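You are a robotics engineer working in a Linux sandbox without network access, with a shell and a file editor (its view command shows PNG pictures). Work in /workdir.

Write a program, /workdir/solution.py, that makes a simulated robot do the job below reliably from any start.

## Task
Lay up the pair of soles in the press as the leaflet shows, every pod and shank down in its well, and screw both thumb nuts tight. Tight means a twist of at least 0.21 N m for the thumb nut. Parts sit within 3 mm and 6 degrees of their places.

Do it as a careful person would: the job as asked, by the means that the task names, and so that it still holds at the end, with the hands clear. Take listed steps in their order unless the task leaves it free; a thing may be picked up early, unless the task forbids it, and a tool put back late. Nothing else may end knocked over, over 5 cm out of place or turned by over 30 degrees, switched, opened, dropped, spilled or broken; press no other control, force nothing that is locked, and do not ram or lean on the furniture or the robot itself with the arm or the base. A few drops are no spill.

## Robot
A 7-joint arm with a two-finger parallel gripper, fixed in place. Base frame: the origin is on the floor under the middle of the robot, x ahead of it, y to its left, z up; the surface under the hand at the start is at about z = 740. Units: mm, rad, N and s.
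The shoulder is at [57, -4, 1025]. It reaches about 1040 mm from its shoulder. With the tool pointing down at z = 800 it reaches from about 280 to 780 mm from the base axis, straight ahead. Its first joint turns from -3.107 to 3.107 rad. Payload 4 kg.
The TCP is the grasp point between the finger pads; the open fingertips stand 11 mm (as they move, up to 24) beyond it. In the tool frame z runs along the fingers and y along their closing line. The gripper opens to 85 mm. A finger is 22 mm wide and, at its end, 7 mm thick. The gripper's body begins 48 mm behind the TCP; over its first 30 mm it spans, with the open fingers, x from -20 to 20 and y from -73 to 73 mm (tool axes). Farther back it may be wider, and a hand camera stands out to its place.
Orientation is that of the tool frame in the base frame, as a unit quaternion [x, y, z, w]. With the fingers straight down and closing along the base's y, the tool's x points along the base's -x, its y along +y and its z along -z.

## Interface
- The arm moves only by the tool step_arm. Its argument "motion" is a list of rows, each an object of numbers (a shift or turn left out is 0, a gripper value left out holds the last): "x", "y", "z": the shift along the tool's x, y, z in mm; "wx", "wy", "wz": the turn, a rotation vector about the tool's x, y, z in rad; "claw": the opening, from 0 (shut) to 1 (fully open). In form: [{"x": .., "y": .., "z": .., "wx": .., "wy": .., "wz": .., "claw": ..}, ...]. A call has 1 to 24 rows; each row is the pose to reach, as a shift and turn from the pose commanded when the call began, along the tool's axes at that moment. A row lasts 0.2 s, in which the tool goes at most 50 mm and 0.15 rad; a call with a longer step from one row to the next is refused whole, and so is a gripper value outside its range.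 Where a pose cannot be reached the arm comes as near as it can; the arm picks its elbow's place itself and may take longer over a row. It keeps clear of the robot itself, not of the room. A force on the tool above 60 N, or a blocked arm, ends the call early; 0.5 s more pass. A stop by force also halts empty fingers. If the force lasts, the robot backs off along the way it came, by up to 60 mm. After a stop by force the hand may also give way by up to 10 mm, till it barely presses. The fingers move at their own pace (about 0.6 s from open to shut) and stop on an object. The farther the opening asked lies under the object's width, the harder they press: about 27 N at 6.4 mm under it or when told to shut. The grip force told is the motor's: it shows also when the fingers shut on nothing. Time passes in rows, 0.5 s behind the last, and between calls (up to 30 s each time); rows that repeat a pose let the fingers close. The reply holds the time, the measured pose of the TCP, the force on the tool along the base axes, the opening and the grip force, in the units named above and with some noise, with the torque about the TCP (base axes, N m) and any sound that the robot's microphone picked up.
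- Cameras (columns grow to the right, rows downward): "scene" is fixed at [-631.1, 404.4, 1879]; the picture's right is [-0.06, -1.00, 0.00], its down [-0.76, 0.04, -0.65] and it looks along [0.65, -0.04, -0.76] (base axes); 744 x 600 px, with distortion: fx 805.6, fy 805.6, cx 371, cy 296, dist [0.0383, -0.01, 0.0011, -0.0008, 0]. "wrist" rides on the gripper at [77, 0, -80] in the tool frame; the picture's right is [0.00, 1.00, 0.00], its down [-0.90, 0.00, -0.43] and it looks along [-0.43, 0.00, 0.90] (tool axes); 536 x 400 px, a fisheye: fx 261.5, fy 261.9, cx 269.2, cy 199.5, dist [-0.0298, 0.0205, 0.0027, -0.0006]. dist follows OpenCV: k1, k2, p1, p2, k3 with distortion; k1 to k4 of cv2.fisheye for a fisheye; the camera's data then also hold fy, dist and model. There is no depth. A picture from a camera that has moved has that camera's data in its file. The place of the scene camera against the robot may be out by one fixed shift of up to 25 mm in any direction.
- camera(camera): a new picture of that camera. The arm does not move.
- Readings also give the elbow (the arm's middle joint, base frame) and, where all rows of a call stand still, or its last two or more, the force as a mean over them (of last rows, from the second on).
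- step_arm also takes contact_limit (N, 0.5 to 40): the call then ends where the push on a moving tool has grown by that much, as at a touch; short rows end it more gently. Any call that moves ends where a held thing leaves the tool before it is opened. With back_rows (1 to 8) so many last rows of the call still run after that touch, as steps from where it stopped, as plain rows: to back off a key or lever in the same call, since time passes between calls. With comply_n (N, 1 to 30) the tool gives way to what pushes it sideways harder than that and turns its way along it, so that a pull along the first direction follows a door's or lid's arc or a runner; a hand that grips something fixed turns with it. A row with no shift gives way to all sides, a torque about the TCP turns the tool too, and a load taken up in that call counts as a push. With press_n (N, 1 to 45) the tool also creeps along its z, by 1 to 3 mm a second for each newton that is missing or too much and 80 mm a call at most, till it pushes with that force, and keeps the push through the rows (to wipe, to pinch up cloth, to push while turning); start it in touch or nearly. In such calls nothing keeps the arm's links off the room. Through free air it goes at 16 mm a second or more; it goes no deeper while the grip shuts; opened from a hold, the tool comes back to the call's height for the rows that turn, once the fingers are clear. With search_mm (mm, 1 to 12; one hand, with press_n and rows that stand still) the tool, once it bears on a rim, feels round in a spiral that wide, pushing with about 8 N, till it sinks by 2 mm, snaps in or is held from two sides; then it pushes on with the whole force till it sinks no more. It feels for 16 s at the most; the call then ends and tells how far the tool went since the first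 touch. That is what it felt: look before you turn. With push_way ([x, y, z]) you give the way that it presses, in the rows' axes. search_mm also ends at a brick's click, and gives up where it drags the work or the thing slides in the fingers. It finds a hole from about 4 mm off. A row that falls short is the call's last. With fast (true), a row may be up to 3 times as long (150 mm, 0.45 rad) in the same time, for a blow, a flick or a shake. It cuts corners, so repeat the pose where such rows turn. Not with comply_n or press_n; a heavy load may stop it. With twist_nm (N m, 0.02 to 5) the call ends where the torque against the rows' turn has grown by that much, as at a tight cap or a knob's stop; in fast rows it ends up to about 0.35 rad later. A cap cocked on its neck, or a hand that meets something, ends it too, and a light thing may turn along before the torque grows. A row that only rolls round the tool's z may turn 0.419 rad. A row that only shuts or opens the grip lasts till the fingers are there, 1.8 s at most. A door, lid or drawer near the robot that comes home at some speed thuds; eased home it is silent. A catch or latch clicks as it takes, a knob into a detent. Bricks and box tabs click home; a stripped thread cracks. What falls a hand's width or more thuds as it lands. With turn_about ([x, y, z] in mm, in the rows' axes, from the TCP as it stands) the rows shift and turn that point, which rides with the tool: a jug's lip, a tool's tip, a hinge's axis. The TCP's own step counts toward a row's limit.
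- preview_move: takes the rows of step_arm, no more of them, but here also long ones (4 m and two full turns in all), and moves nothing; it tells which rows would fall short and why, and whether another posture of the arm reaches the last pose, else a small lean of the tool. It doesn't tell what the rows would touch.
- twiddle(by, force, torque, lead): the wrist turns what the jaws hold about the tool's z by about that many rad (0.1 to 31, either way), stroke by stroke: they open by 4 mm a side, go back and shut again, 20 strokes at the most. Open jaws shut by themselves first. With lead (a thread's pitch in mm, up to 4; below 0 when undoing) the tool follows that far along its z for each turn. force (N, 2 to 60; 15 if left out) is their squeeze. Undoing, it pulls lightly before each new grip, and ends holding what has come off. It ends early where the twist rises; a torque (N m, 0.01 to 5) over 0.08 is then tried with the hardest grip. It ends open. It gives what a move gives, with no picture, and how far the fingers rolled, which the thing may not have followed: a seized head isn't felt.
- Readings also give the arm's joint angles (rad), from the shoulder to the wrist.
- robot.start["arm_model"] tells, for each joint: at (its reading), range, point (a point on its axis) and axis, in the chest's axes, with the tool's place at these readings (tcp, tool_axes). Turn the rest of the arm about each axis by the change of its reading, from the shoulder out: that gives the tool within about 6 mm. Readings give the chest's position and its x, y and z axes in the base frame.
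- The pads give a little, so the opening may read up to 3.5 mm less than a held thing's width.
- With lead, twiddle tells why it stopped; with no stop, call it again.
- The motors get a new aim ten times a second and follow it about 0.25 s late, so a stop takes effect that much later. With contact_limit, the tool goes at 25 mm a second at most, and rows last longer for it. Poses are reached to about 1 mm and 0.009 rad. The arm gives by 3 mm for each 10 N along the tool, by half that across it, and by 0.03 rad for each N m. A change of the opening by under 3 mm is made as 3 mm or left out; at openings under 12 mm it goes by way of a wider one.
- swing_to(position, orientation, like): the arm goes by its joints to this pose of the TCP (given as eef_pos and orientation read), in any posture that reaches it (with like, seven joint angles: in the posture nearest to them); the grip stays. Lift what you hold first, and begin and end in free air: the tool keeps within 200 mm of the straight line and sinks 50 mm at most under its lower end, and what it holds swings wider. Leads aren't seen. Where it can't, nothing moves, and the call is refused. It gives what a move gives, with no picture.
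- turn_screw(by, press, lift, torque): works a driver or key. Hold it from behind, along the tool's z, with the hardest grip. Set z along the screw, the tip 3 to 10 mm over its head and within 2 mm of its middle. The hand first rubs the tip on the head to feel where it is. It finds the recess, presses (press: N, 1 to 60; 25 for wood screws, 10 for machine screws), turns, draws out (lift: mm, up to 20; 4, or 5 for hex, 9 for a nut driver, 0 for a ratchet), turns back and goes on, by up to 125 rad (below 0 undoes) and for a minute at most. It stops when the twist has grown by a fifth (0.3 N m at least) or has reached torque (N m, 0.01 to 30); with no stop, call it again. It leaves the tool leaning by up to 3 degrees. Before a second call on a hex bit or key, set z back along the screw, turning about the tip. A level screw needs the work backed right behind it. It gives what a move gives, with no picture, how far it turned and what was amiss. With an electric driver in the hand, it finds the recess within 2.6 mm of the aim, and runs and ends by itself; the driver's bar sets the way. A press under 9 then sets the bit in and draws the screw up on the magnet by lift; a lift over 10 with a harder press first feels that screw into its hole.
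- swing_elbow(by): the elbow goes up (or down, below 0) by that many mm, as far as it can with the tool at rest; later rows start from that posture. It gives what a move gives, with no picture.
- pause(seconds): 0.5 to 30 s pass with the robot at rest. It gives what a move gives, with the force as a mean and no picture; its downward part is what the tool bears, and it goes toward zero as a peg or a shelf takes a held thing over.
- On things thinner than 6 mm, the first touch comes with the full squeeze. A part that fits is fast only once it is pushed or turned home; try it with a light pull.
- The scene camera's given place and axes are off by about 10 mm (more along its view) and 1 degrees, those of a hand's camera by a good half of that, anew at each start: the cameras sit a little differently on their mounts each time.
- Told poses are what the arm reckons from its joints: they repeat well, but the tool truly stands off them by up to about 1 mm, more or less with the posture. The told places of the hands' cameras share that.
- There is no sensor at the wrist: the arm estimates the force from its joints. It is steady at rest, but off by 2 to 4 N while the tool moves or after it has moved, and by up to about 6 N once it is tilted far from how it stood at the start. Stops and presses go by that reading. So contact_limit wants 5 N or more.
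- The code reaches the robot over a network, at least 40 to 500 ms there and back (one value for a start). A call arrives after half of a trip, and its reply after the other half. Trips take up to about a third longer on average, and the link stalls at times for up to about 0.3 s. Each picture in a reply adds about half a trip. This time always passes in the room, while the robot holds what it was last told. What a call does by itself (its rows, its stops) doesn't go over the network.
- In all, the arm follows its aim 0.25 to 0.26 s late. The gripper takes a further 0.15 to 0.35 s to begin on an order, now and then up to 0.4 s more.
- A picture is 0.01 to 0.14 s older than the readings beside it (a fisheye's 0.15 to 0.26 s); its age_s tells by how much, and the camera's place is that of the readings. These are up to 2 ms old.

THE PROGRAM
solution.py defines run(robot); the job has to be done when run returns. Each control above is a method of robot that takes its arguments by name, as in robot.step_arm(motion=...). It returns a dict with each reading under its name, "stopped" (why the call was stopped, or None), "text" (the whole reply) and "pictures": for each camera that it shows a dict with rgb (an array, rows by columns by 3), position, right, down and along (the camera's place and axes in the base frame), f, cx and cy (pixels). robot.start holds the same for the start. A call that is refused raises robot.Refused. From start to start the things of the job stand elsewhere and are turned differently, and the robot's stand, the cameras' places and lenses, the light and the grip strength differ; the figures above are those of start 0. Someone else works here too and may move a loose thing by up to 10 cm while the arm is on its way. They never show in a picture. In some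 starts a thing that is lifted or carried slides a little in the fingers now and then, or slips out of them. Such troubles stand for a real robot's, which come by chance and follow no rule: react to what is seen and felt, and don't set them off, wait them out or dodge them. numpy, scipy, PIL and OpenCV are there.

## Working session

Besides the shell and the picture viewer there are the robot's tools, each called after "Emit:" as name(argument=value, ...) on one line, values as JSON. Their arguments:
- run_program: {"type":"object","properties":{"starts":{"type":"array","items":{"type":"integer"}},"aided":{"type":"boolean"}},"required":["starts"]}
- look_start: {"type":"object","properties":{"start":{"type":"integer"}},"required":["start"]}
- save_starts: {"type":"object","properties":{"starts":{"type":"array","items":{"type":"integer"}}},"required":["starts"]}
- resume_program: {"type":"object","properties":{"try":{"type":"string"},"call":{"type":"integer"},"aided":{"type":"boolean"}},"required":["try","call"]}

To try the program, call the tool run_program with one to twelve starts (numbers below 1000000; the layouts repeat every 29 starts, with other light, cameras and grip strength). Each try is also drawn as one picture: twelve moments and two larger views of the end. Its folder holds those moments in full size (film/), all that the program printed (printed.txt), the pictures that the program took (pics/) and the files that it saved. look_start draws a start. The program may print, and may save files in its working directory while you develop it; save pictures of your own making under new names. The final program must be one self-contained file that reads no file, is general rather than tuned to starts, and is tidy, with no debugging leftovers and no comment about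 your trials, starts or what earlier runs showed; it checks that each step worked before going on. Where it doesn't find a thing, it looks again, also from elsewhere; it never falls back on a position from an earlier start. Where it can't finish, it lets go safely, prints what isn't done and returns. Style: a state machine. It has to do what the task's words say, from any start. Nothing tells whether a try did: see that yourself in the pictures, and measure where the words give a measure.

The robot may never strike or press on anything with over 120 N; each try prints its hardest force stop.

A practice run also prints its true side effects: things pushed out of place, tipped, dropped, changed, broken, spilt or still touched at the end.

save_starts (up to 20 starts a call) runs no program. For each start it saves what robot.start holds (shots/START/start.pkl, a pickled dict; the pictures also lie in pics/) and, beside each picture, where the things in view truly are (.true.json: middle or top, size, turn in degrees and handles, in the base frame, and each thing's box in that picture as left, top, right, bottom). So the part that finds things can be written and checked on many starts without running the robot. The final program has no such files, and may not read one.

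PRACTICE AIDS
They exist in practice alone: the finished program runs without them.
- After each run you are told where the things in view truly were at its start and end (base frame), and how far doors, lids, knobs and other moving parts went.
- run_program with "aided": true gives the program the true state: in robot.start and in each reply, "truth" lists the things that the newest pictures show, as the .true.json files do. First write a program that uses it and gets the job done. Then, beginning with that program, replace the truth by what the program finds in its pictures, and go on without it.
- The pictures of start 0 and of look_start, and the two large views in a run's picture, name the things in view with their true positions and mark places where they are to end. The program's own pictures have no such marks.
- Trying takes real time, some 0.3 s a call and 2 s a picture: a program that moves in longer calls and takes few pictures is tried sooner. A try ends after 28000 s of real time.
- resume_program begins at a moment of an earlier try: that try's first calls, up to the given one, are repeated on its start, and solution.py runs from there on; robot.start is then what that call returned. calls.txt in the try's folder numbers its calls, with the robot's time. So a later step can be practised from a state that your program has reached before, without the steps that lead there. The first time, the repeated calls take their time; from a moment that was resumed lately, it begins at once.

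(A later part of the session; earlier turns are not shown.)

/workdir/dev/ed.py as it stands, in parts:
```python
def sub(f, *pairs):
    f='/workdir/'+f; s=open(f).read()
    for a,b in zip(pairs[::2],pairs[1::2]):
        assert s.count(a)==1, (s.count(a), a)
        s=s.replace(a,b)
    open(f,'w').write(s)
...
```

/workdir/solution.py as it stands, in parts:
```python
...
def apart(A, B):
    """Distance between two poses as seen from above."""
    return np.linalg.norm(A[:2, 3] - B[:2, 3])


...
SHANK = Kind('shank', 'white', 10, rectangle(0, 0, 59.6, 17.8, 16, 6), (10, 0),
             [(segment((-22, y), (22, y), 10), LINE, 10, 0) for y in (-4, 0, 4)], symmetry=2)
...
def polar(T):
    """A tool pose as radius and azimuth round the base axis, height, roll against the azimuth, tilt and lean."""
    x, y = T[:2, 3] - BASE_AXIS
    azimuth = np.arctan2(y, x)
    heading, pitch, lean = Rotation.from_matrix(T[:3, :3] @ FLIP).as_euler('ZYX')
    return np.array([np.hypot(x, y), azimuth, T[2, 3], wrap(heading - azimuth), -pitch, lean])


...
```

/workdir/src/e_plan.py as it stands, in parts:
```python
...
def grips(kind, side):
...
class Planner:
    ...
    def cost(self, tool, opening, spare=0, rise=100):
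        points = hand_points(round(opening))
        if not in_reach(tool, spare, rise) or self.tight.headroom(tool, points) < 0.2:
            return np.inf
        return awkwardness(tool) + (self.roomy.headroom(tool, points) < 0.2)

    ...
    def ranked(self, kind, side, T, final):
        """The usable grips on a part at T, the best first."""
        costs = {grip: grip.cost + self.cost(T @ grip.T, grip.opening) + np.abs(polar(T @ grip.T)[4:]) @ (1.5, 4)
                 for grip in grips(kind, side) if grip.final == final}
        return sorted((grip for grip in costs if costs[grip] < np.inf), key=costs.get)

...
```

```bash
cd /workdir; cat src/b_parts.py; cat build.py; cat dev/edge.py
```

```text
# ---------------------------------------------------------------- the press and its parts

TABLE, PLATE = 740.0, 752.0
LEFT, RIGHT = 1, -1
SOLE_Y = 55.1
STUD_X, STUD_Y, STUD_TOP = -7.8, 119.3, 78.0
PINS = [(-112.0, 55.9), (-65.8, 21.3), (-66.1, 91.8), (35.6, 99.1), (57.9, 11.0), (112.0, 45.5)]
PIN_TOP = 34.0
PITCH, THREAD = 1.25, 7.5
LEAD = PITCH / (2 * np.pi)
PRINTED = np.array([
    (-104.9, -1.2), (-100.5, -15.7), (-87.9, -24.4), (-72.8, -27.3), (-57.4, -26.0), (-42.4, -22.6), (-27.4, -18.9),
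    (-12.1, -17.1), (3.2, -19.0), (17.8, -24.1), (31.8, -30.6), (46.4, -35.6), (61.8, -37.2), (77.1, -35.4),
    (91.2, -29.6), (102.1, -18.7), (104.7, -3.7), (99.7, 10.7), (89.0, 21.7), (75.6, 29.3), (61.0, 34.4),
    (45.8, 36.8), (30.4, 36.8), (15.0, 35.0), (-0.2, 32.4), (-15.5, 30.2), (-30.9, 29.1), (-46.4, 29.5),
    (-61.8, 30.0), (-77.3, 29.3), (-91.8, 24.6), (-102.7, 14.0)])
WALL, RIM, LINE = range(3)


def sole(grow, n=120, y=0.0, side=LEFT):
    """Points and outward normals of the outline printed on the plate, grown by so much."""
    count = len(PRINTED)
    curve = CubicSpline(np.arange(count + 1), np.vstack([PRINTED, PRINTED[:1]]), bc_type='periodic')
    t = np.linspace(0, count, n, endpoint=False)
    along = curve(t, 1)
    normals = np.c_[along[:, 1], -along[:, 0]] / np.linalg.norm(along, axis=1)[:, None]
    return (curve(t) + grow * normals + [0, y]) * [1, side], normals * [1, side]


def circle(x, y, radius, n=36):
    angles = np.linspace(0, 2 * np.pi, n, endpoint=False)
    normals = np.c_[np.cos(angles), np.sin(angles)]
    return [x, y] + radius * normals, normals


def segment(a, b, n):
    along = np.subtract(b, a) / np.linalg.norm(np.subtract(b, a))
    return np.linspace(a, b, n), np.tile([along[1], -along[0]], (n, 1))


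def rectangle(x, y, length, width, nx, ny, corner=2.5):
    a, b = length / 2, width / 2
    sides = [segment((corner - a, -b), (a - corner, -b), nx), segment((a, corner - b), (a, b - corner), ny),
             segment((a - corner, b), (corner - a, b), nx), segment((-a, b - corner), (-a, corner - b), ny)]
    return np.vstack([points for points, _ in sides]) + [x, y], np.vstack([normals for _, normals in sides])


class Shape:
    """The edges that a picture shows of a thing, from (curve, sort, height, drop) entries.

    A WALL is the silhouette, which lies lower by its drop where it faces the camera;
    a RIM borders a darker hollow; a LINE is thin and dark.
    """

    def __init__(self, colour, curves, side=LEFT):
        counts = [len(curve[0]) for curve, *_ in curves]
        self.colour = colour
        self.sort, heights, self.drop = (np.repeat([entry[k] for entry in curves], counts) for k in (1, 2, 3))
        self.points = np.c_[np.vstack([curve[0] for curve, *_ in curves]) * [1, side], heights]
        self.normals = np.c_[np.vstack([curve[1] for curve, *_ in curves]) * [1, side], np.zeros(len(heights))]


@dataclass(eq=False)
class Kind:
    """A kind of part, drawn as its left-hand version."""
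    name: str
    colour: str
    height: float
    outline: tuple
    wall: tuple
    marks: list = field(default_factory=list)
    relief: list = field(default_factory=list)
    symmetry: int = 1

    @property
    def round(self):
        return self.symmetry == 0

    @property
    def sided(self):
        return self.symmetry == 1

    @property
    def size(self):
        return float(np.abs(self.outline[0]).max())

    @property
    def middle(self):
        """The height of the middle of its wall."""
        return self.wall[0] - (self.wall[1] or self.height) / 2

    def turns(self):
        """The turns that leave it looking the same."""
        return [flat(0, 0, 0, angle) for angle in np.linspace(0, 2 * np.pi, self.symmetry or 24, endpoint=False)]

    def nearest(self, T, to):
        return min((T @ turn for turn in self.turns()), key=lambda turned: abs(yaw_of(inv(to) @ turned)))

    def shape(self, side=LEFT, marked=True):
        return Shape(self.colour, [(self.outline, WALL, *self.wall)] + self.marks * marked, side)


def body_points(kind, side):
    """Points all over a part's underside, in its own frame."""
    return at_height(np.vstack([kind.outline[0] * [1, side] * share for share in (1, 0.7, 0.35)]), 0)


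def pod(name, colour, radius):
    rings = [(circle(0, 0, share * radius, 24), LINE, 10, 0) for share in (0.68, 0.34)]
    return Kind(name, colour, 10, circle(0, 0, radius - 0.15), (8.8, 7.8), rings, symmetry=0)


HEEL_WELL, SHANK_WELL, BALL_WELL = (-73.1, 1.0), (-12.1, 6.0), (47.9, -16.0)
SMALL_WELLS = [(42.9, 19.0), (82.9, -7.0)]
WELL_DEPTH = 10.4
WELLS = [circle(*HEEL_WELL, 19.8), rectangle(*SHANK_WELL, 61.3, 19.6, 16, 5), circle(*BALL_WELL, 13.75),
         *(circle(*well, 11.2) for well in SMALL_WELLS)]
PLATE_OUTLINE = rectangle(0, 0, 247, 270, 2, 2, 0)
HANDLE, HANDLE_TOP = (-7.5, 5.3, 68.0, 33.0), 25.0

OUTSOLE = Kind('outsole', 'dark', 8, sole(1.6), (8, 6))
MIDSOLE = Kind('midsole', 'blue', 17, sole(1.75), (17, 16.2), [(well, RIM, 17, 0) for well in WELLS],
               [(well, 17 - WELL_DEPTH) for well in WELLS])
BOARD = Kind('press board', 'wood', 9, sole(1.8), (9, 7), relief=[(rectangle(*HANDLE, 2, 2, 0), HANDLE_TOP)])
SHANK = Kind('shank', 'white', 10, rectangle(0, 0, 59.6, 17.8, 16, 6), (10, 0),
             [(segment((-22, y), (22, y), 10), LINE, 10, 0) for y in (-4, 0, 4)], symmetry=2)
HEEL_POD = pod('yellow heel pod', 'yellow', 19.0)
BALL_POD = pod('red ball pod', 'red', 13.0)
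SMALL_POD = pod('green small pod', 'green', 10.5)
BAR = Kind('bar', 'red', 10, rectangle(0, 0, 270, 28, 28, 12), (10, 8),
           [(circle(x, 0, 4.6, 16), RIM, 10, 0) for x in (-STUD_Y, STUD_Y)], symmetry=2)
NUT = Kind('thumb nut', 'dark or brass', 15, circle(0, 0, 14.85, 48), (14.4, 9), [(circle(0, 0, 4, 20), RIM, 15, 0)],
           symmetry=0)
UPTURNED = pose(FLIP, (0, 0, NUT.height))
PRINT = Shape('print', [(sole(0, 140, SOLE_Y, side), LINE, 0, 0) for side in (LEFT, RIGHT)])
PODS = (HEEL_POD, BALL_POD, SMALL_POD)
INSERTS = (SHANK, *PODS)
LEAFLET_WIDTH = 430.0
LEAFLET_FOOT = Shape('white', [(segment((0, LEAFLET_WIDTH / 2), (0, -LEAFLET_WIDTH / 2), 44), WALL, 0, 0)])
STOCK = {OUTSOLE: 1, MIDSOLE: 1, BOARD: 1, BAR: 1, SHANK: 2, HEEL_POD: 2, BALL_POD: 2, SMALL_POD: 4, NUT: 2}  #DEV


@dataclass(eq=False)
class Part:
    kind: Kind
    side: int
    T: np.ndarray
    range: float = np.inf
    missed: bool = False

    @property
    def astray(self):
        """Whether it lies on something else than the table."""
        return abs(self.T[2, 3] - TABLE) > 0.5 or lean_of(self.T) > 0.01


@dataclass(eq=False)
class Step:
    """One part to put in, and its place in the press frame."""
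    kind: Kind
    side: int
    place: np.ndarray

    def __str__(self):
        return self.kind.name if self.kind is BAR else f'{self.kind.name} ({"left" if self.side == LEFT else "right"})'


def leaflet_steps():
    def pair(kind, z, x=0.0, y=0.0):
        return [Step(kind, side, flat(x, side * (SOLE_Y + y), z)) for side in (LEFT, RIGHT)]

    stack = OUTSOLE.height + MIDSOLE.height
    floor = stack - WELL_DEPTH
    return [*pair(OUTSOLE, 0), *pair(MIDSOLE, OUTSOLE.height),
            *pair(SHANK, floor, *SHANK_WELL), *pair(HEEL_POD, floor, *HEEL_WELL), *pair(BALL_POD, floor, *BALL_WELL),
            *pair(SMALL_POD, floor, *SMALL_WELLS[0]), *pair(SMALL_POD, floor, *SMALL_WELLS[1]), *pair(BOARD, stack),
            Step(BAR, LEFT, flat(STUD_X, 0, stack + HANDLE_TOP, np.pi / 2)),
            *pair(NUT, stack + HANDLE_TOP + BAR.height, STUD_X, STUD_Y - SOLE_Y)]


"""build.py final | build.py [stop=N] [from=RUN:CALL[:state]] [extra=file]"""
import sys,glob,pickle,base64,re,subprocess
src=''.join(open(f).read() for f in sorted(glob.glob('/workdir/src/*.py')))
o=dict(a.split('=') for a in sys.argv[1:] if '=' in a)
if 'final' in sys.argv:
    out=''.join(l for l in src.splitlines(True) if '#DEV' not in l)
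    out=re.sub(r'\n\n\n+(    )',r'\n\n\1',out); out=re.sub(r'\n{4,}','\n\n\n',out)
else:
    out=src+open('/workdir/dev/tail.py').read()+f"STOP = {o.get('stop',99)}\n"
    if 'from' in o:
        run,call,*st=o['from'].split(':'); S=pickle.load(open(glob.glob(f'/workdir/runs/{run}*')[0]+'/snaps.pkl','rb'))
        out+=f"RESUME = ({call}, {base64.b64encode(S[int(call)][2])!r}, {(st or [None])[0]!r})\n"
    else: out+="RESUME = None\n"
    if 'extra' in o: out+=open(o['extra']).read()
open('/workdir/solution.py','w').write(out)
subprocess.run([sys.executable,'-c','import solution'],cwd='/workdir')

# ---- practice only: stand small parts on their edges on purpose
_choose, _set_down, DONE, TIPPING, RNG = Job.choose, Job.set_down, set(), [False], []
EDGE_KINDS = PODS
def choose(self, parts):
    if not RNG: RNG.append(np.random.default_rng(int(self.press[0, 3] * 1000)))
    part, grip = _choose(self, parts)
    TIPPING[0] = False
    if part.kind in EDGE_KINDS and grip.final and len(self.placed) not in DONE:
        steep = [g for g in self.planner().ranked(part.kind, LEFT, part.T, False)
                 if 0.5 < -g.T[2, 2] < 0.66 and g.width > 20 and apply(g.T, [11, 0, 24])[2] > 0]
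        if steep: grip, TIPPING[0] = steep[0], True
    return part, grip
def set_down(self):
    if not TIPPING[0]: return _set_down(self)
    TIPPING[0] = False; DONE.add(len(self.placed))
    part, rng, planner = self.part, RNG[0], self.planner()
    r = part.kind.outline[0][:, 1].max()
    tilt = np.arccos(-self.held[2, 2]) - np.pi / 2
    for k in range(3000):
        x, y = rng.uniform(-140, 120), rng.uniform(-170, 170)
        centre = apply(self.press, [x, y, 0]); centre[2] = 0
        floor = -planner.tight.headroom(np.eye(4), centre[None])
        centre[2] = floor + r + 3
        tool = pose(down(rng.uniform(-3.1, 3.1), tilt), centre) @ flat(*-apply(self.held, [0, 0, 5]))
        body = np.vstack([body_points(part.kind, LEFT) + [0, 0, z] for z in (0, 10)])
        if planner.tight.headroom(tool @ self.held, body) > 1 and planner.cost(tool, self.grip.width + 10) < 1.8: break
    else: return _set_down(self)
    self.fly(raised(tool, 25)); self.arm.feel(raised(tool, -2.5), 6)
    lost = self.arm.T @ self.held
    self.arm.grip(self.arm.gap + 11)
    raise Setback('STOOD at %s' % apply(inv(self.press) @ lost, [0, 0, 5]).round())
Job.choose, Job.set_down = choose, set_down
PATIENCE = 6
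```

```bash
cd /workdir; cat src/c_vision.py
```

```text
# ---------------------------------------------------------------- vision

DIRECTIONS = 24


def tip_reach(gap):
    """How far the fingertips stand beyond the TCP at this opening."""
    return np.sqrt(57.5 ** 2 - (min(gap, 85) / 2 - 5.5) ** 2) - 33.0


def hand_blocks(gap):
    """One half of the gripper as (half thickness along x, convex profile in y and z) in the tool frame."""
    y, tip = gap / 2, tip_reach(gap)
    return [(11.0, [(y, tip), (y + 7.8, tip), (y + 9.5, tip - 20), (y + 13, tip - 38), (y, tip - 38)]),
            (13.5, [(y + 2, tip - 38), (y + 13, tip - 38), (y + 31, tip - 48), (y + 32, tip - 58), (y + 2, tip - 52)]),
            (13.5, [(y + 32, tip - 50), (y + 19, tip - 50), (30, -90), (y / 4 + 61, -90)]),
            (19.5, [(y + 2, tip - 43), (y + 8, tip - 39), (y + 14, tip - 46), (18, -80), (7, -75)]),
            (18.0, [(0, -53), (18, -53), (38, -75), (0, -90)]),
            (30.0, [(0, -72), (30, -72), (38, -90), (0, -90)])]


def sample(image, uv, how=cv2.INTER_LINEAR):
    return cv2.remap(image, *np.moveaxis(uv.astype(np.float32), -1, 0).copy(), how)


def camera_pose(picture):
    U, _, V = np.linalg.svd(np.array([picture['right'], picture['down'], picture['along']], float).T)
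    return pose(U @ V, picture['position'])


def table_colour(picture):
    """The commonest bright colour in a picture of the table; it serves as white."""
    logs = np.log(cv2.GaussianBlur(picture['rgb'][:230].astype(np.float32), (0, 0), 1.5) + 4)
    a, b, light = logs[..., 0] - logs[..., 1], logs[..., 2] - logs[..., 1], logs.mean(2)
    lit = light > np.percentile(light, 90) - 0.6
    counts, edges_a, edges_b = np.histogram2d(a[lit], b[lit], bins=60, range=[[-0.2, 0.4], [-0.45, 0.15]])
    i, j = np.unravel_index(cv2.GaussianBlur(counts, (0, 0), 1.5).argmax(), counts.shape)
    near = lit & (np.hypot(a - edges_a[i], b - edges_b[j]) < 0.04)
    return np.exp([np.median(a[near]), 0, np.median(b[near])])


class Fisheye:
    def __init__(self, picture):
        self.focal = np.array([picture['f'], picture['fy']])
        self.centre = np.array([picture['cx'], picture['cy']])
        self.terms = np.r_[picture['dist'][3::-1], 1.0]

    def project(self, points):
        radius = np.hypot(points[..., 0], points[..., 1]) + 1e-9
        angle = np.arctan2(radius, points[..., 2])
        gain = angle * np.polyval(self.terms, angle ** 2) / radius
        return points[..., :2] * gain[..., None] * self.focal + self.centre

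    def rays(self, uv):
        xy = (uv - self.centre) / self.focal
        angle = bent = np.linalg.norm(xy, axis=-1, keepdims=True) + 1e-12
        for _ in range(6):
            angle = bent / np.polyval(self.terms, angle ** 2)
        return np.concatenate([xy / bent * np.sin(angle), np.cos(angle)], axis=-1)


class View:
    """A white-balanced wrist picture with its pose and a mask of the pixels that nothing hides."""

    def __init__(self, picture, tool, mount, gap, white):
        self.lens = Fisheye(picture)
        self.tool = tool
        self.borders = {}
        self.T = tool @ mount
        self.rgb = (picture['rgb'] / white).astype(np.float32)
        logs = np.log(cv2.GaussianBlur(self.rgb, (0, 0), 0.7) + 6)
        self.a, self.b = logs[..., 0] - logs[..., 1], logs[..., 2] - logs[..., 1]
        self.light = np.log(self.rgb.mean(2) + 6)
        usual = cv2.medianBlur(np.clip(self.rgb.mean(2), 0, 255).astype(np.uint8), 61).astype(np.float32)
        self.glare = np.clip(logs.min(2) - np.log(usual + 6) - 0.05, 0, 0.3)
        self.clear = np.zeros(self.light.shape, np.uint8)
        cv2.circle(self.clear, self.lens.centre.astype(int), int(self.lens.focal[0] * 1.07), 1, -1)
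        self.clear[:3] = self.clear[-3:] = self.clear[:, :3] = self.clear[:, -3:] = 0
        for side in (1, -1):
            for half, profile in hand_blocks(gap):
                self.hide(apply(tool, [(x, side * y, z) for x in (-half, half) for y, z in profile]))

    def hide(self, corners):
        """Masks the convex body with these corners."""
        uv = self.pixels(np.linspace(corners[:, None], corners[None], 4).reshape(-1, 3))
        hull = cv2.convexHull(uv.round().astype(np.int32))
        cv2.fillConvexPoly(self.clear, hull, 0)
        cv2.polylines(self.clear, [hull], True, 0, 3)

    def pixels(self, points):
        return self.lens.project(apply(inv(self.T), points))

    def shows(self, points):
        uv = self.pixels(points)
        return sample(self.clear, uv.reshape(len(uv), -1, 2), cv2.INTER_NEAREST).reshape(uv.shape[:-1]) > 0

    def below(self, z):
        return flat(*self.T[:2, 3], z)

    def ground(self, uv, plane, height):
        """Where the rays of these pixels meet a height above the plane, in its frame."""
        T = inv(plane) @ self.T
        rays = self.lens.rays(uv) @ T[:3, :3].T
        return T[:2, 3] + rays[:, :2] * (height - T[2, 3]) / np.minimum(rays[:, 2:], -1e-3)

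    def tone(self, colour):
        """An image in which things of this colour are bright."""
        a, b = self.a, self.b
        if colour == 'blue':
            return 0.6 * (b - a)
        if colour == 'wood':
            return 1.5 * (a - b)
        if colour == 'yellow':
            return 1.5 * (1 - np.exp(b)) + self.glare
        if colour == 'red':
            return a - 0.3 * np.abs(b) + self.glare
        if colour == 'green':
            return -a - 0.6 * b + self.glare
        if colour == 'white':
            return self.light + np.where(b - a < 0.2, 3 * (b - a), 0.8 - (b - a))
        return -self.light

    def edge_pixels(self, colour):
        if colour not in self.borders:
            self.borders[colour] = self.find_edge_pixels(colour)
        return self.borders[colour]

    def find_edge_pixels(self, colour):
        """Pixels on the borders of a colour (or on printed lines), with outward directions and strengths up to 100."""
        if colour == 'print':
            image = cv2.GaussianBlur(self.light, (0, 0), 0.8)
            xx, yy, xy = (cv2.Sobel(image, cv2.CV_32F, *order) / 4 for order in ((2, 0), (0, 2), (1, 1)))
            strength, angle = 1.5 * (xx + yy + np.hypot(xx - yy, 2 * xy)), np.arctan2(2 * xy, xx - yy) / 2
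        else:
            image = cv2.GaussianBlur(self.tone(colour), (0, 0), 0.8)
            x, y = (cv2.Sobel(image, cv2.CV_32F, *order) / -8 for order in ((1, 0), (0, 1)))
            strength, angle = np.hypot(x, y), np.arctan2(y, x)
        out = np.dstack([np.cos(angle), np.sin(angle)])
        uv = np.dstack(np.indices(image.shape)[::-1]).astype(float)
        keep = (strength > 0.02) & (self.clear > 0)
        keep &= (strength >= sample(strength, uv + out)) & (strength >= sample(strength, uv - out))
        return uv[keep], out[keep], (100 * ramp(strength[keep], 0.0, 0.045)).astype(np.uint8)

    def colours(self, points):
        """(a, b, light) at those of the points that show; one row of NaN if none does."""
        uv = self.pixels(points)[self.shows(points)][None]
        if uv.size == 0:
            return np.full((1, 3), np.nan)
        return np.column_stack([sample(image, uv)[0] for image in (self.a, self.b, self.light)])


@dataclass(eq=False)
class Edges:
    """For each point of a shape: where it lies, the edge found across it in the picture, and how far off that is."""
    points: np.ndarray
    uv: np.ndarray
    out: np.ndarray
    off: np.ndarray
    found: np.ndarray
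    seen: np.ndarray

    def misses(self, lens, in_camera):
        return ((lens.project(apply(in_camera, self.points)) - self.uv) * self.out).sum(1)[self.found]


def trace(view, shape, T, reach):
    """Looks for the shape's edges within reach pixels of where the pose puts them."""
    in_camera = inv(view.T) @ T
    points = shape.points.copy()
    sight = np.linalg.inv(in_camera)[:3, 3] - points
    lower = ((sight * shape.normals).sum(1) > 0) == (sight[:, 2] > -shape.drop / 2)
    points[:, 2] -= shape.drop * lower
    outward = shape.normals + np.outer((shape.drop > 0) * (0.5 - lower), [0, 0, 1.0])
    uv, ahead, outside = (view.lens.project(apply(in_camera, points + step))
                          for step in (0, np.cross([0, 0, 1.0], shape.normals), outward))
    along = (ahead - uv) / np.linalg.norm(ahead - uv, axis=1)[:, None]
    out = np.c_[along[:, 1], -along[:, 0]]
    out *= np.sign(((outside - uv) * out).sum(1) + 1e-9)[:, None]
    steps = np.arange(-np.ceil(reach) - 3, np.ceil(reach) + 3.1, 0.5)
    strip = uv[:, None] + out[:, None] * steps[:, None]

    def slope(image, order=1):
        profile = sum(sample(image, strip + k * along[:, None], cv2.INTER_CUBIC) for k in (-1, 0, 1)) / 3
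        return gaussian_filter1d(profile, 1.7, axis=1, order=order)

    score = np.where((shape.sort == LINE)[:, None], 8 * slope(view.light, 2), 3 * slope(view.light))
    sharpness = score.copy()
    wall = shape.sort == WALL
    if wall.any():
        score[wall] = -2 * slope(view.tone(shape.colour))[wall]
        sharpness[wall] = np.linalg.norm(slope(view.rgb)[wall], axis=2)
    free = cv2.erode(sample(view.clear, strip, cv2.INTER_NEAREST), np.ones((1, 5), np.uint8)) > 0
    liking = np.minimum(score, 0.096 + 0.2 * score) * np.exp(-0.5 * (steps / reach) ** 2) * free
    liking[:, 1:-1] *= (score[:, 1:-1] >= score[:, :-2]) & (score[:, 1:-1] >= score[:, 2:])
    rows = np.arange(len(points))
    best = liking[:, 6:-6].argmax(1) + 6
    seen = free[:, len(steps) // 2]
    found = (score[rows, best] > 0.022) & (liking[rows, best] > 0) & seen
    brightening, window = slope(view.light), np.arange(-6, 6)
    nearest = np.where(wall & (brightening[rows, best - 2] < -0.03), -6, -3)
    farthest = np.where(wall & (brightening[rows, best + 2] > 0.03), 5, 3)
    allowed = (nearest[:, None] <= window) & (window <= farthest[:, None])
    sharpest = window[np.where(allowed, sharpness[rows[:, None], best[:, None] + window], -1).argmax(1)]
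    peaked = (nearest < sharpest) & (sharpest < farthest)
    rough, best = steps[best], best + sharpest * peaked
    low, mid, high = (np.where(peaked, sharpness[rows, best + k], score[rows, best + k]) for k in (-1, 0, 1))
    shift = steps[best] + 0.25 * np.clip((low - high) / np.minimum(low - 2 * mid + high, -1e-9), -1, 1)
    return Edges(points, uv + out * shift[:, None], out, np.minimum(np.abs(shift), np.abs(rough)), found, seen)


def settle(misses, z, scales):
    """Robust least squares on pixel misses, with a unit Gaussian prior on the unknowns z."""
    start = misses(z)
    J = np.array([(misses(z + 1e-4 * axis) - start) / 1e-4 for axis in np.eye(len(z))]).T
    for scale in scales:
        miss = misses(z)
        weight = (1 + (miss / scale) ** 2) ** -1.5
        z = z - np.linalg.solve(J.T @ (J * weight[:, None]) + np.eye(len(z)), J.T @ (weight * miss) + z)
    return z


@dataclass(eq=False)
class Fit:
    T: np.ndarray
    seen: float
    match: float
    stretch: np.ndarray


def grade(views, shape, T):
    """The share of the shape that is in view, and the share of that which lies on edges."""
    traced = [trace(view, shape, T, 2) for view in views]
    seen = np.array([edges.seen for edges in traced])
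    hits = np.array([edges.found & (edges.off < 1) for edges in traced])
    outline = shape.sort == shape.sort[0]
    return seen.mean(), max(hits.sum() / max(seen.sum(), 1), hits[:, outline].sum() / max(seen[:, outline].sum(), 1))


def fit(views, shape, guess, slack, reaches=(7, 4, 2.5, 2), stretch=(0, 0)):
    """Moves the shape onto its edges.

    The slack tells how freely it shifts along and turns about its own axes, and, if it has two more
    entries, how freely it stretches along x and y, as soft things do in the grip.
    """
    axes = np.eye(8)[:len(slack)] * np.array(slack)[:, None]
    axes = axes[axes.any(1)]

    def placed(z):
        step = z @ axes
        return guess @ nudge(step) @ np.diag([*(1 + step[6:] + stretch), 1, 1])

    z = np.zeros(len(axes))
    for reach in reaches:
        traced = [(view, trace(view, shape, placed(z), reach)) for view in views]

        def misses(z):
            return np.concatenate([edges.misses(view.lens, inv(view.T) @ placed(z)) for view, edges in traced])

        z = settle(misses, z, np.geomspace(reach / 2, max(reach / 6, 0.4), 5))
    return Fit(guess @ nudge(z @ axes), *grade(views, shape, placed(z)), (z @ axes)[6:] + stretch)


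def search(view, shape, plane, symmetry=1, count=6, span=480):
    """(score, pose) of where the shape, lying in the plane near its origin, agrees with the picture's edges."""
    size = np.abs(shape.points[:, :2]).max()
    cell = 4.0 if size > 60 else 2.0
    rim = int(size * 1.3 / cell) + 2
    n = int(2 * span / cell)
    corner = -span - rim * cell
    uv, out, strength = view.edge_pixels(shape.colour)
    votes = np.zeros((DIRECTIONS, n + 2 * rim, n + 2 * rim), np.uint8)
    top, foot = shape.points[0, 2], shape.points[0, 2] - shape.drop[0]
    on_top = view.ground(uv, plane, top)
    normals = (view.ground(uv + out[:, ::-1] * [0.5, -0.5], plane, top) - on_top)[:, ::-1] * [1, -1]
    facing = (((inv(plane) @ view.T)[:2, 3] - on_top) * normals).sum(1) > 0
    cells = ((view.ground(uv, plane, np.where(facing, foot, top)[:, None]) - corner) / cell).round().astype(int)
    bins = (np.arctan2(normals[:, 1], normals[:, 0]) / (2 * np.pi) * DIRECTIONS).round().astype(int)
    inside = ((cells >= 0) & (cells < n + 2 * rim)).all(1)
    for turn in (0, DIRECTIONS // 2) if shape.colour == 'print' else (0,):
        np.maximum.at(votes, ((bins[inside] + turn) % DIRECTIONS, *cells[inside].T), strength[inside])
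    votes = np.maximum(votes, maximum_filter(votes, 3, mode='wrap') // 5 * 4)
    grid = np.dstack([*np.indices(votes.shape[1:]) * cell + corner, np.full(votes.shape[1:], top)])
    votes[:, ~view.shows(apply(plane, grid))] = 35
    chosen = np.flatnonzero(shape.sort == shape.sort[0])
    chosen = chosen[::max(1, len(chosen) // 44)]
    best, best_yaw = np.zeros((n, n), np.uint16), np.zeros((n, n))
    for yaw in np.arange(0, 2 * np.pi / symmetry, 1.4 * cell / size) if symmetry else [0.0]:
        offsets = (shape.points[chosen] @ rotz(yaw).T / cell).round().astype(int) + rim
        ways = (np.arctan2(shape.normals[chosen, 1], shape.normals[chosen, 0]) + yaw) / (2 * np.pi) * DIRECTIONS
        total = np.zeros((n, n), np.uint16)
        for (i, j, _), way in zip(offsets, ways.round().astype(int) % DIRECTIONS):
            total += votes[way, i:i + n, j:j + n]
        best_yaw[total > best] = yaw
        np.maximum(best, total, out=best)
    guesses = []
    while len(guesses) < count and best.max() > 50 * len(chosen):
        i, j = np.unravel_index(best.argmax(), best.shape)
        guesses.append((int(best.max()), plane @ flat(i * cell - span, j * cell - span, 0, best_yaw[i, j])))
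        best[max(i - 5, 0):i + 6, max(j - 5, 0):j + 7] = 0
    return guesses


def has_colour(view, kind, side, T):
    """Whether what lies just inside the outline has the colour of this kind of part."""
    points, normals = (array * [1, side] for array in kind.outline)
    a, b, light = np.median(view.colours(apply(T, at_height(points - 4 * normals, kind.wall[0]))), axis=0)
    around = np.median(view.colours(apply(T, at_height(points + 10 * normals, 0)))[:, 2])
    return {'dark': abs(a) < 0.12 and -0.08 < b < 0.3 and light < around - 0.03,
            'dark or brass': abs(a) < 0.14 and -0.3 < b < 0.3 and light < around - 0.03,
            'white': abs(a) < 0.1 and 0.01 < b < 0.25 and light > around - 0.05,
            'blue': b - a > 0.45,
            'wood': 0.05 < a < 0.32 and -0.45 < b < -0.08,
            'yellow': b < -0.1 and -0.1 < a < -0.45 * b,
            'red': a > 0.14 and abs(b) < 0.6 * a,
            'green': a < -0.1 and b < 0.03}[kind.colour]


def spill(view, kind, T):
    """The share of a pod's outline beyond which its colour goes on."""
    points, normals = kind.outline
    inside = np.median(view.colours(apply(T, at_height(points - 4 * normals, kind.wall[0]))), axis=0)[:2]
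    outside = view.colours(apply(T, at_height(points + 9 * normals, 5)))[:, :2]
    return np.mean(np.linalg.norm(outside - inside, axis=1) < 0.5 * np.linalg.norm(inside))


def on_table(view, kind, side, T):
    """Whether bare table shows round the outline."""
    points, normals = (array * [1, side] for array in kind.outline)
    around = view.colours(apply(T, at_height(points + 10 * normals, 0)))
    return np.mean(np.hypot(around[:, 0], around[:, 1]) < 0.055) > 0.35


def locate(view, kind, side, guess, marked=False, reaches=(5, 3, 2)):
    """The fit of a part that lies close to the guess and in the same plane."""
    found = fit([view], kind.shape(side, marked), guess, (30, 30, 0, 0, 0, 0.5 * (not kind.round)), reaches)
    return replace(found, match=found.match - spill(view, kind, found.T)) if kind in PODS else found


def confirm(view, part):
    """The fit of a part that still lies where it was seen, or None."""
    found = locate(view, part.kind, part.side, part.T, True, (7, 4, 2.5, 2))
    least = 0.45 if (part.kind.round or part.astray) and has_colour(view, part.kind, part.side, found.T) else 0.7
    return found if found.seen > 0.4 and found.match > least and apart(found.T, part.T) < 8 else None


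def fills_well(view, kind, place):
    """Whether the midsole's blue is covered all over the middle of a well."""
    colours = view.colours(apply(place, at_height(np.vstack([kind.outline[0] * share for share in (0.3, 0.65)]), 10)))
    return np.mean(colours[:, 1] < 0.45) > 0.85


def hub_beyond(view, T):
    """Whether a nut that was taken to lie at T has its brass hub on the other side."""
    here, beyond = (np.mean(view.colours(apply(T, at_height(circle(0, 0, 7, 24)[0], z)))[:, 1] < -0.5) for z in (2.5, 17))
    return beyond > max(here, 0.25)


def spot(view, kind, side, span=480):
    """The fits of all parts of a kind that lie on the table in this view, best first."""
    guesses = search(view, kind.shape(side, marked=False), view.below(TABLE), kind.symmetry, 4 if kind.sided else 12, span)
    fits = [locate(view, kind, side, guess) for _, guess in guesses]
    seen, match = (0.65, 0.84) if kind.sided else (0.88, 0.75)
    fits = [f for f in fits if f.seen >= seen and f.match > match
            and has_colour(view, kind, side, f.T) and on_table(view, kind, side, f.T)]
    fits.sort(key=lambda f: -f.match)
    return [f for k, f in enumerate(fits) if all(apart(f.T, better.T) > kind.size for better in fits[:k])]


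def refit(views, kind, side, guess, reaches=(4, 2.5, 2)):
    """The fit of a part at any height and slant; it counts as level, or as on the table, where that fits as well."""
    shape, spin = kind.shape(side, marked=kind.size > 60), 0.2 * (not kind.round)
    best = fit(views, shape, guess, (15, 15, 15, 0.2, 0.2, spin), reaches)
    x, y, z = apply(best.T, [0, 0, kind.height / 2]) - [0, 0, kind.height / 2]
    if lean_of(best.T) * kind.size < 10:
        level = flat(x, y, TABLE if z < TABLE + 3 else z, yaw_of(best.T))
        found = fit(views, shape, level, (15, 15, 15 * (z >= TABLE + 3), 0, 0, spin), (2.5, 2))
        best = found if found.match > best.match - 0.06 else best
    return best


def patches(views, kind, near, span):
    """Points near a pose at which the views agree on a patch of a round part's colour and size, the plainest first."""
    grid = np.moveaxis(np.mgrid[-span:span:4, -span:span:4, 4:80:4], 0, -1) + (*near[:2, 3], TABLE)
    points, scores = grid.reshape(-1, *grid.shape[2:]), []
    for view in views:
        radius = kind.size * view.lens.focal[0] / np.linalg.norm((view.T - near)[:3, 3])
        inner, outer = (cv2.GaussianBlur(view.tone(kind.colour), (0, 0), share * radius) for share in (0.35, 1.5))
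        scores.append(np.maximum(sample(inner - outer, view.pixels(points)), 0) * view.shows(points))
    score = np.sort(scores, axis=0)[:-1].sum(0).reshape(grid.shape[:3])
    peaks = (score == maximum_filter(score, (7, 7, 15))) & (score > 0.1)
    return grid[peaks][np.argsort(-score[peaks])]


def spot_astray(views, kind, side, near, span, known):
    """The fits of parts of a kind, other than the known ones, that lie near a pose at any height and slant, best first."""
    shape, small = kind.shape(side, marked=False), kind.size < 60
    rings = [(0, 1), (0.28, 6), (0.56, 10), (0.85, 12)] + [(1.2, 12), (np.pi / 2, 12)] * small
    slants = [rotv([tilt * np.cos(way), tilt * np.sin(way), 0])
              for tilt, count in rings for way in np.arange(count) * 2 * np.pi / count]
    planes = [pose(R, (*near[:2, 3], z)) for z in np.arange(TABLE + 10, PLATE + STUD_TOP, 24) for R in slants]
    slack, fits = (15, 15, 15, 0.2, 0.2, 0.2 * (not kind.round)), []
    for view in views:
        guesses = [guess for plane in planes
                   for guess in search(view, shape, plane, kind.symmetry, 5 if small else 2, span)]
        for guess in [near] + [guess for _, guess in sorted(guesses, key=lambda guess: -guess[0])[:40]]:
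            first = fit([view], shape, guess, slack, (7, 4))
            if first.match > 0.5 and has_colour(view, kind, side, first.T):
                fits.append(refit(views, kind, side, first.T, (12, 9, 6, 4, 2.5, 2)))
    points = [pose(p=point) for point in patches(views, kind, near, span)] if kind.round else []
    for T, R in product([T for T in points if all(apart(T, other) > 8 for other in known)][:4], slants):
        found = refit(views, kind, side, T @ pose(R) @ flat(0, 0, -kind.middle), (9, 6, 4, 2.5, 2))
        if kind in PODS or found.match > 0.85:
            fits.append(found)
    fits = [found for found in fits if found.seen > 0.5 and found.match > 0.55
            and all(apart(found.T, other) > 8 for other in known)
            and apply(found.T, body_points(kind, side))[:, 2].min() > TABLE - 7
            and any(has_colour(view, kind, side, found.T) for view in views)]
    return sorted(fits, key=lambda found: -found.match)


def calibrate(views, mount, press):
    """Finds where the camera truly sits on the hand, and the press, from views of the printed outlines.

    The views are put right; the third result is the match of the one that agrees least.
    """
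    slack = np.r_[[10] * 3, [0.02] * 3, 30, 30, 0.1, np.tile([0.15] * 3 + [0.0003] * 3, len(views))]

    def poses(z):
        x = z * slack
        return mount @ nudge(x[:6]), press @ flat(x[6], x[7], 0, x[8]), x[9:].reshape(-1, 6)

    def misses(z):
        camera, plate, errors = poses(z)
        return np.concatenate([edges.misses(view.lens, inv(view.tool @ nudge(error) @ camera) @ plate)
                               for view, edges, error in zip(views, traced, errors)])

    z = np.zeros(len(slack))
    for _ in range(2):
        fits = [fit([view], PRINT, poses(z)[1], (20, 20, 15, 0.03, 0.03, 0.05), (20, 12, 7, 4, 2.5, 2)) for view in views]
        traced = [trace(view, PRINT, found.T, 2) for view, found in zip(views, fits)]
        for scales in ((30, 10, 5), (3, 1.5, 1), (0.7, 0.5, 0.5)):
            z = settle(misses, z, scales)
        for view in views:
            view.T = view.tool @ poses(z)[0]
    return *poses(z)[:2], min(grade([view], PRINT, poses(z)[1])[1] for view in views)
```

```bash
cd /workdir; python - <<'E'
from dev.ed import *
sub('src/e_plan.py',
'''        costs = {grip: grip.cost + self.cost(T @ grip.T, grip.opening) + np.abs(polar(T @ grip.T)[4:]) @ (1.5, 4)
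                 for grip in grips(kind, side) if grip.final == final}
''',
'''        tools = {grip: T @ grip.T for grip in grips(kind, side) if grip.final == final}
        costs = {grip: grip.cost + self.cost(tool, grip.opening) + np.abs(polar(tool)[4:]) @ (1.5, 4)
                 for grip, tool in tools.items() if tool[2, 2] < -0.25}
''')
sub('src/c_vision.py',
'''            and all(apart(found.T, other) > 8 for other in known)
''',
'''            and all(apart(found.T, other) > (16 if kind is SHANK else 8) for other in known)
''')
E
cat dev/ed.py; python build.py final; awk 'length>124' solution.py; wc -l solution.py; diff final_v1.py solution.py; grep -n -i "log(\|print(\|savez\|DEV\|open(" solution.py
```

```text
def sub(f, *pairs):
    f='/workdir/'+f; s=open(f).read()
    for a,b in zip(pairs[::2],pairs[1::2]):
        assert s.count(a)==1, (s.count(a), a)
        s=s.replace(a,b)
    open(f,'w').write(s)
def block(f, start, end, new):
    f='/workdir/'+f; s=open(f).read(); a=s.index(start); b=s.index(end,a+1) if end else len(s)
    open(f,'w').write(s[:a]+new+s[b:])
1720 solution.py
190a191,195
>     @property
>     def middle(self):
>         """The height of the middle of its wall."""
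>         return self.wall[0] - (self.wall[1] or self.height) / 2
> 
233d237
< KNOB_MIDDLE = 9.9
660,661c664,678
< def spot_astray(views, kind, side, near, span):
<     """The fits of parts of a kind that lie near a pose at any height and slant, best first."""
---
> def patches(views, kind, near, span):
>     """Points near a pose at which the views agree on a patch of a round part's colour and size, the plainest first."""
>     grid = np.moveaxis(np.mgrid[-span:span:4, -span:span:4, 4:80:4], 0, -1) + (*near[:2, 3], TABLE)
>     points, scores = grid.reshape(-1, *grid.shape[2:]), []
>     for view in views:
>         radius = kind.size * view.lens.focal[0] / np.linalg.norm((view.T - near)[:3, 3])
>         inner, outer = (cv2.GaussianBlur(view.tone(kind.colour), (0, 0), share * radius) for share in (0.35, 1.5))
>         scores.append(np.maximum(sample(inner - outer, view.pixels(points)), 0) * view.shows(points))
>     score = np.sort(scores, axis=0)[:-1].sum(0).reshape(grid.shape[:3])
>     peaks = (score == maximum_filter(score, (7, 7, 15))) & (score > 0.1)
>     return grid[peaks][np.argsort(-score[peaks])]
> 
> 
> def spot_astray(views, kind, side, near, span, known):
>     """The fits of parts of a kind, other than the known ones, that lie near a pose at any height and slant, best first."""
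664,665c681
<     planes = [pose(rotv([tilt * np.cos(way), tilt * np.sin(way), 0]), (*near[:2, 3], z))
<               for z in np.arange(TABLE + 10, PLATE + STUD_TOP, 24)
---
>     slants = [rotv([tilt * np.cos(way), tilt * np.sin(way), 0])
666a683
>     planes = [pose(R, (*near[:2, 3], z)) for z in np.arange(TABLE + 10, PLATE + STUD_TOP, 24) for R in slants]
674a692,696
>     points = [pose(p=point) for point in patches(views, kind, near, span)] if kind.round else []
>     for T, R in product([T for T in points if all(apart(T, other) > 8 for other in known)][:4], slants):
>         found = refit(views, kind, side, T @ pose(R) @ flat(0, 0, -kind.middle), (9, 6, 4, 2.5, 2))
>         if kind in PODS or found.match > 0.85:
>             fits.append(found)
675a698
>             and all(apart(found.T, other) > (16 if kind is SHANK else 8) for other in known)
949a973,980
> def edge_grips(kind, headings, width):
>     """Grips for a small part that stands on its edge, with the fingertips just beyond its middle."""
>     for heading, tilt, aside in product(headings, np.radians([-110, -90, -70, 70, 90, 110]), (0, -8, 8)):
>         T = pose(down(heading, tilt), (0, 0, kind.middle)) @ flat(-aside, 0, 4 - tip_reach(width))
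>         for room, extra in ((14, 0.0), (7, 0.5)):
>             yield Grip(T, width, width + room, False, 4 + extra + abs(aside) / 8)
> 
> 
959c990,991
<                  *(grip for aside in (-6, 6) for grip in make_grips(0, 0, 2.5, around, [0], width, cost=0.4, aside=aside))]
---
>                  *(grip for aside in (-6, 6) for grip in make_grips(0, 0, 2.5, around, [0], width, cost=0.4, aside=aside)),
>                  *edge_grips(kind, around, width)]
990,992c1022,1024
< def letting_go(held):
<     """The tool's pose over a spot at which it sets a part down; a nut held hub up is tipped so as to fall upright."""
<     if held[2, 2] < 0:
---
> def letting_go(kind, held):
>     """The tool's pose over a spot at which it sets a part down; one held on edge or hub up is tipped to fall upright."""
>     if held[2, 2] < -0.43:
994c1026,1028
<     return pose(down(0, -0.77), (0, 0, NUT.size + 4)) @ flat(*-apply(held, [0, 0, KNOB_MIDDLE]))
---
>     T = pose(down(heading_of(inv(held)), 0.77 if held[0, 2] > 0.3 else -0.77)) @ flat(*-apply(held, [0, 0, kind.middle]))
>     tips = apply(T, [(x, 0, tip_reach(0)) for x in (-11, 11)])
>     return raised(T, 4 + max(kind.outline[0][:, 1].max(), -tips[:, 2].min()))
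1070,1071c1104,1106
<         costs = {grip: grip.cost + self.cost(T @ grip.T, grip.opening) + np.abs(polar(T @ grip.T)[4:]) @ (1.5, 4)
<                  for grip in grips(kind, side) if grip.final == final}
---
>         tools = {grip: T @ grip.T for grip in grips(kind, side) if grip.final == final}
>         costs = {grip: grip.cost + self.cost(tool, grip.opening) + np.abs(polar(tool)[4:]) @ (1.5, 4)
>                  for grip, tool in tools.items() if tool[2, 2] < -0.25}
1081c1116
<         release = letting_go(held)
---
>         release = letting_go(part.kind, held)
1408c1443
<             part.T = part.T @ flat(0, 0, (2 * KNOB_MIDDLE - NUT.height) * part.astray) @ UPTURNED
---
>             part.T = part.T @ flat(0, 0, (2 * NUT.middle - NUT.height) * part.astray) @ UPTURNED
1446c1481
<         self.fly(raised(spot, 25) @ letting_go(self.held))
---
>         self.fly(raised(spot, 25) @ letting_go(part.kind, self.held))
1448c1483
<         self.arm.feel(raised(spot, -1.5) @ letting_go(self.held))
---
>         self.arm.feel(raised(spot, -1.5) @ letting_go(part.kind, self.held))
1630,1632c1665,1666
<         others = [other for other in self.loose + self.placed if other.kind is part.kind and other is not part]
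<         strays = [found for found in spot_astray(self.views, part.kind, part.side, part.T, 130 + 40 * min(repeats, 2))
<                   if all(apart(found.T, other.T) > 8 for other in others)]
---
>         others = [other.T for other in self.loose + self.placed if other.kind is part.kind and other is not part]
>         strays = spot_astray(self.views, part.kind, part.side, part.T, 130 + 40 * min(repeats, 2), others)
316:    logs = np.log(cv2.GaussianBlur(picture['rgb'][:230].astype(np.float32), (0, 0), 1.5) + 4)
354:        logs = np.log(cv2.GaussianBlur(self.rgb, (0, 0), 0.7) + 6)
356:        self.light = np.log(self.rgb.mean(2) + 6)
358:        self.glare = np.clip(logs.min(2) - np.log(usual + 6) - 0.05, 0, 0.3)
1224:                print(f'Setback with the {self.todo[0] if self.todo else "thumb nuts"}: {setback}.')
1704:        print('Done: the soles are laid up and both nuts are tight.')
1716:        print(f'Stopped, as {self.setbacks[-1]}. Not done: {", ".join(undone)}.')
```

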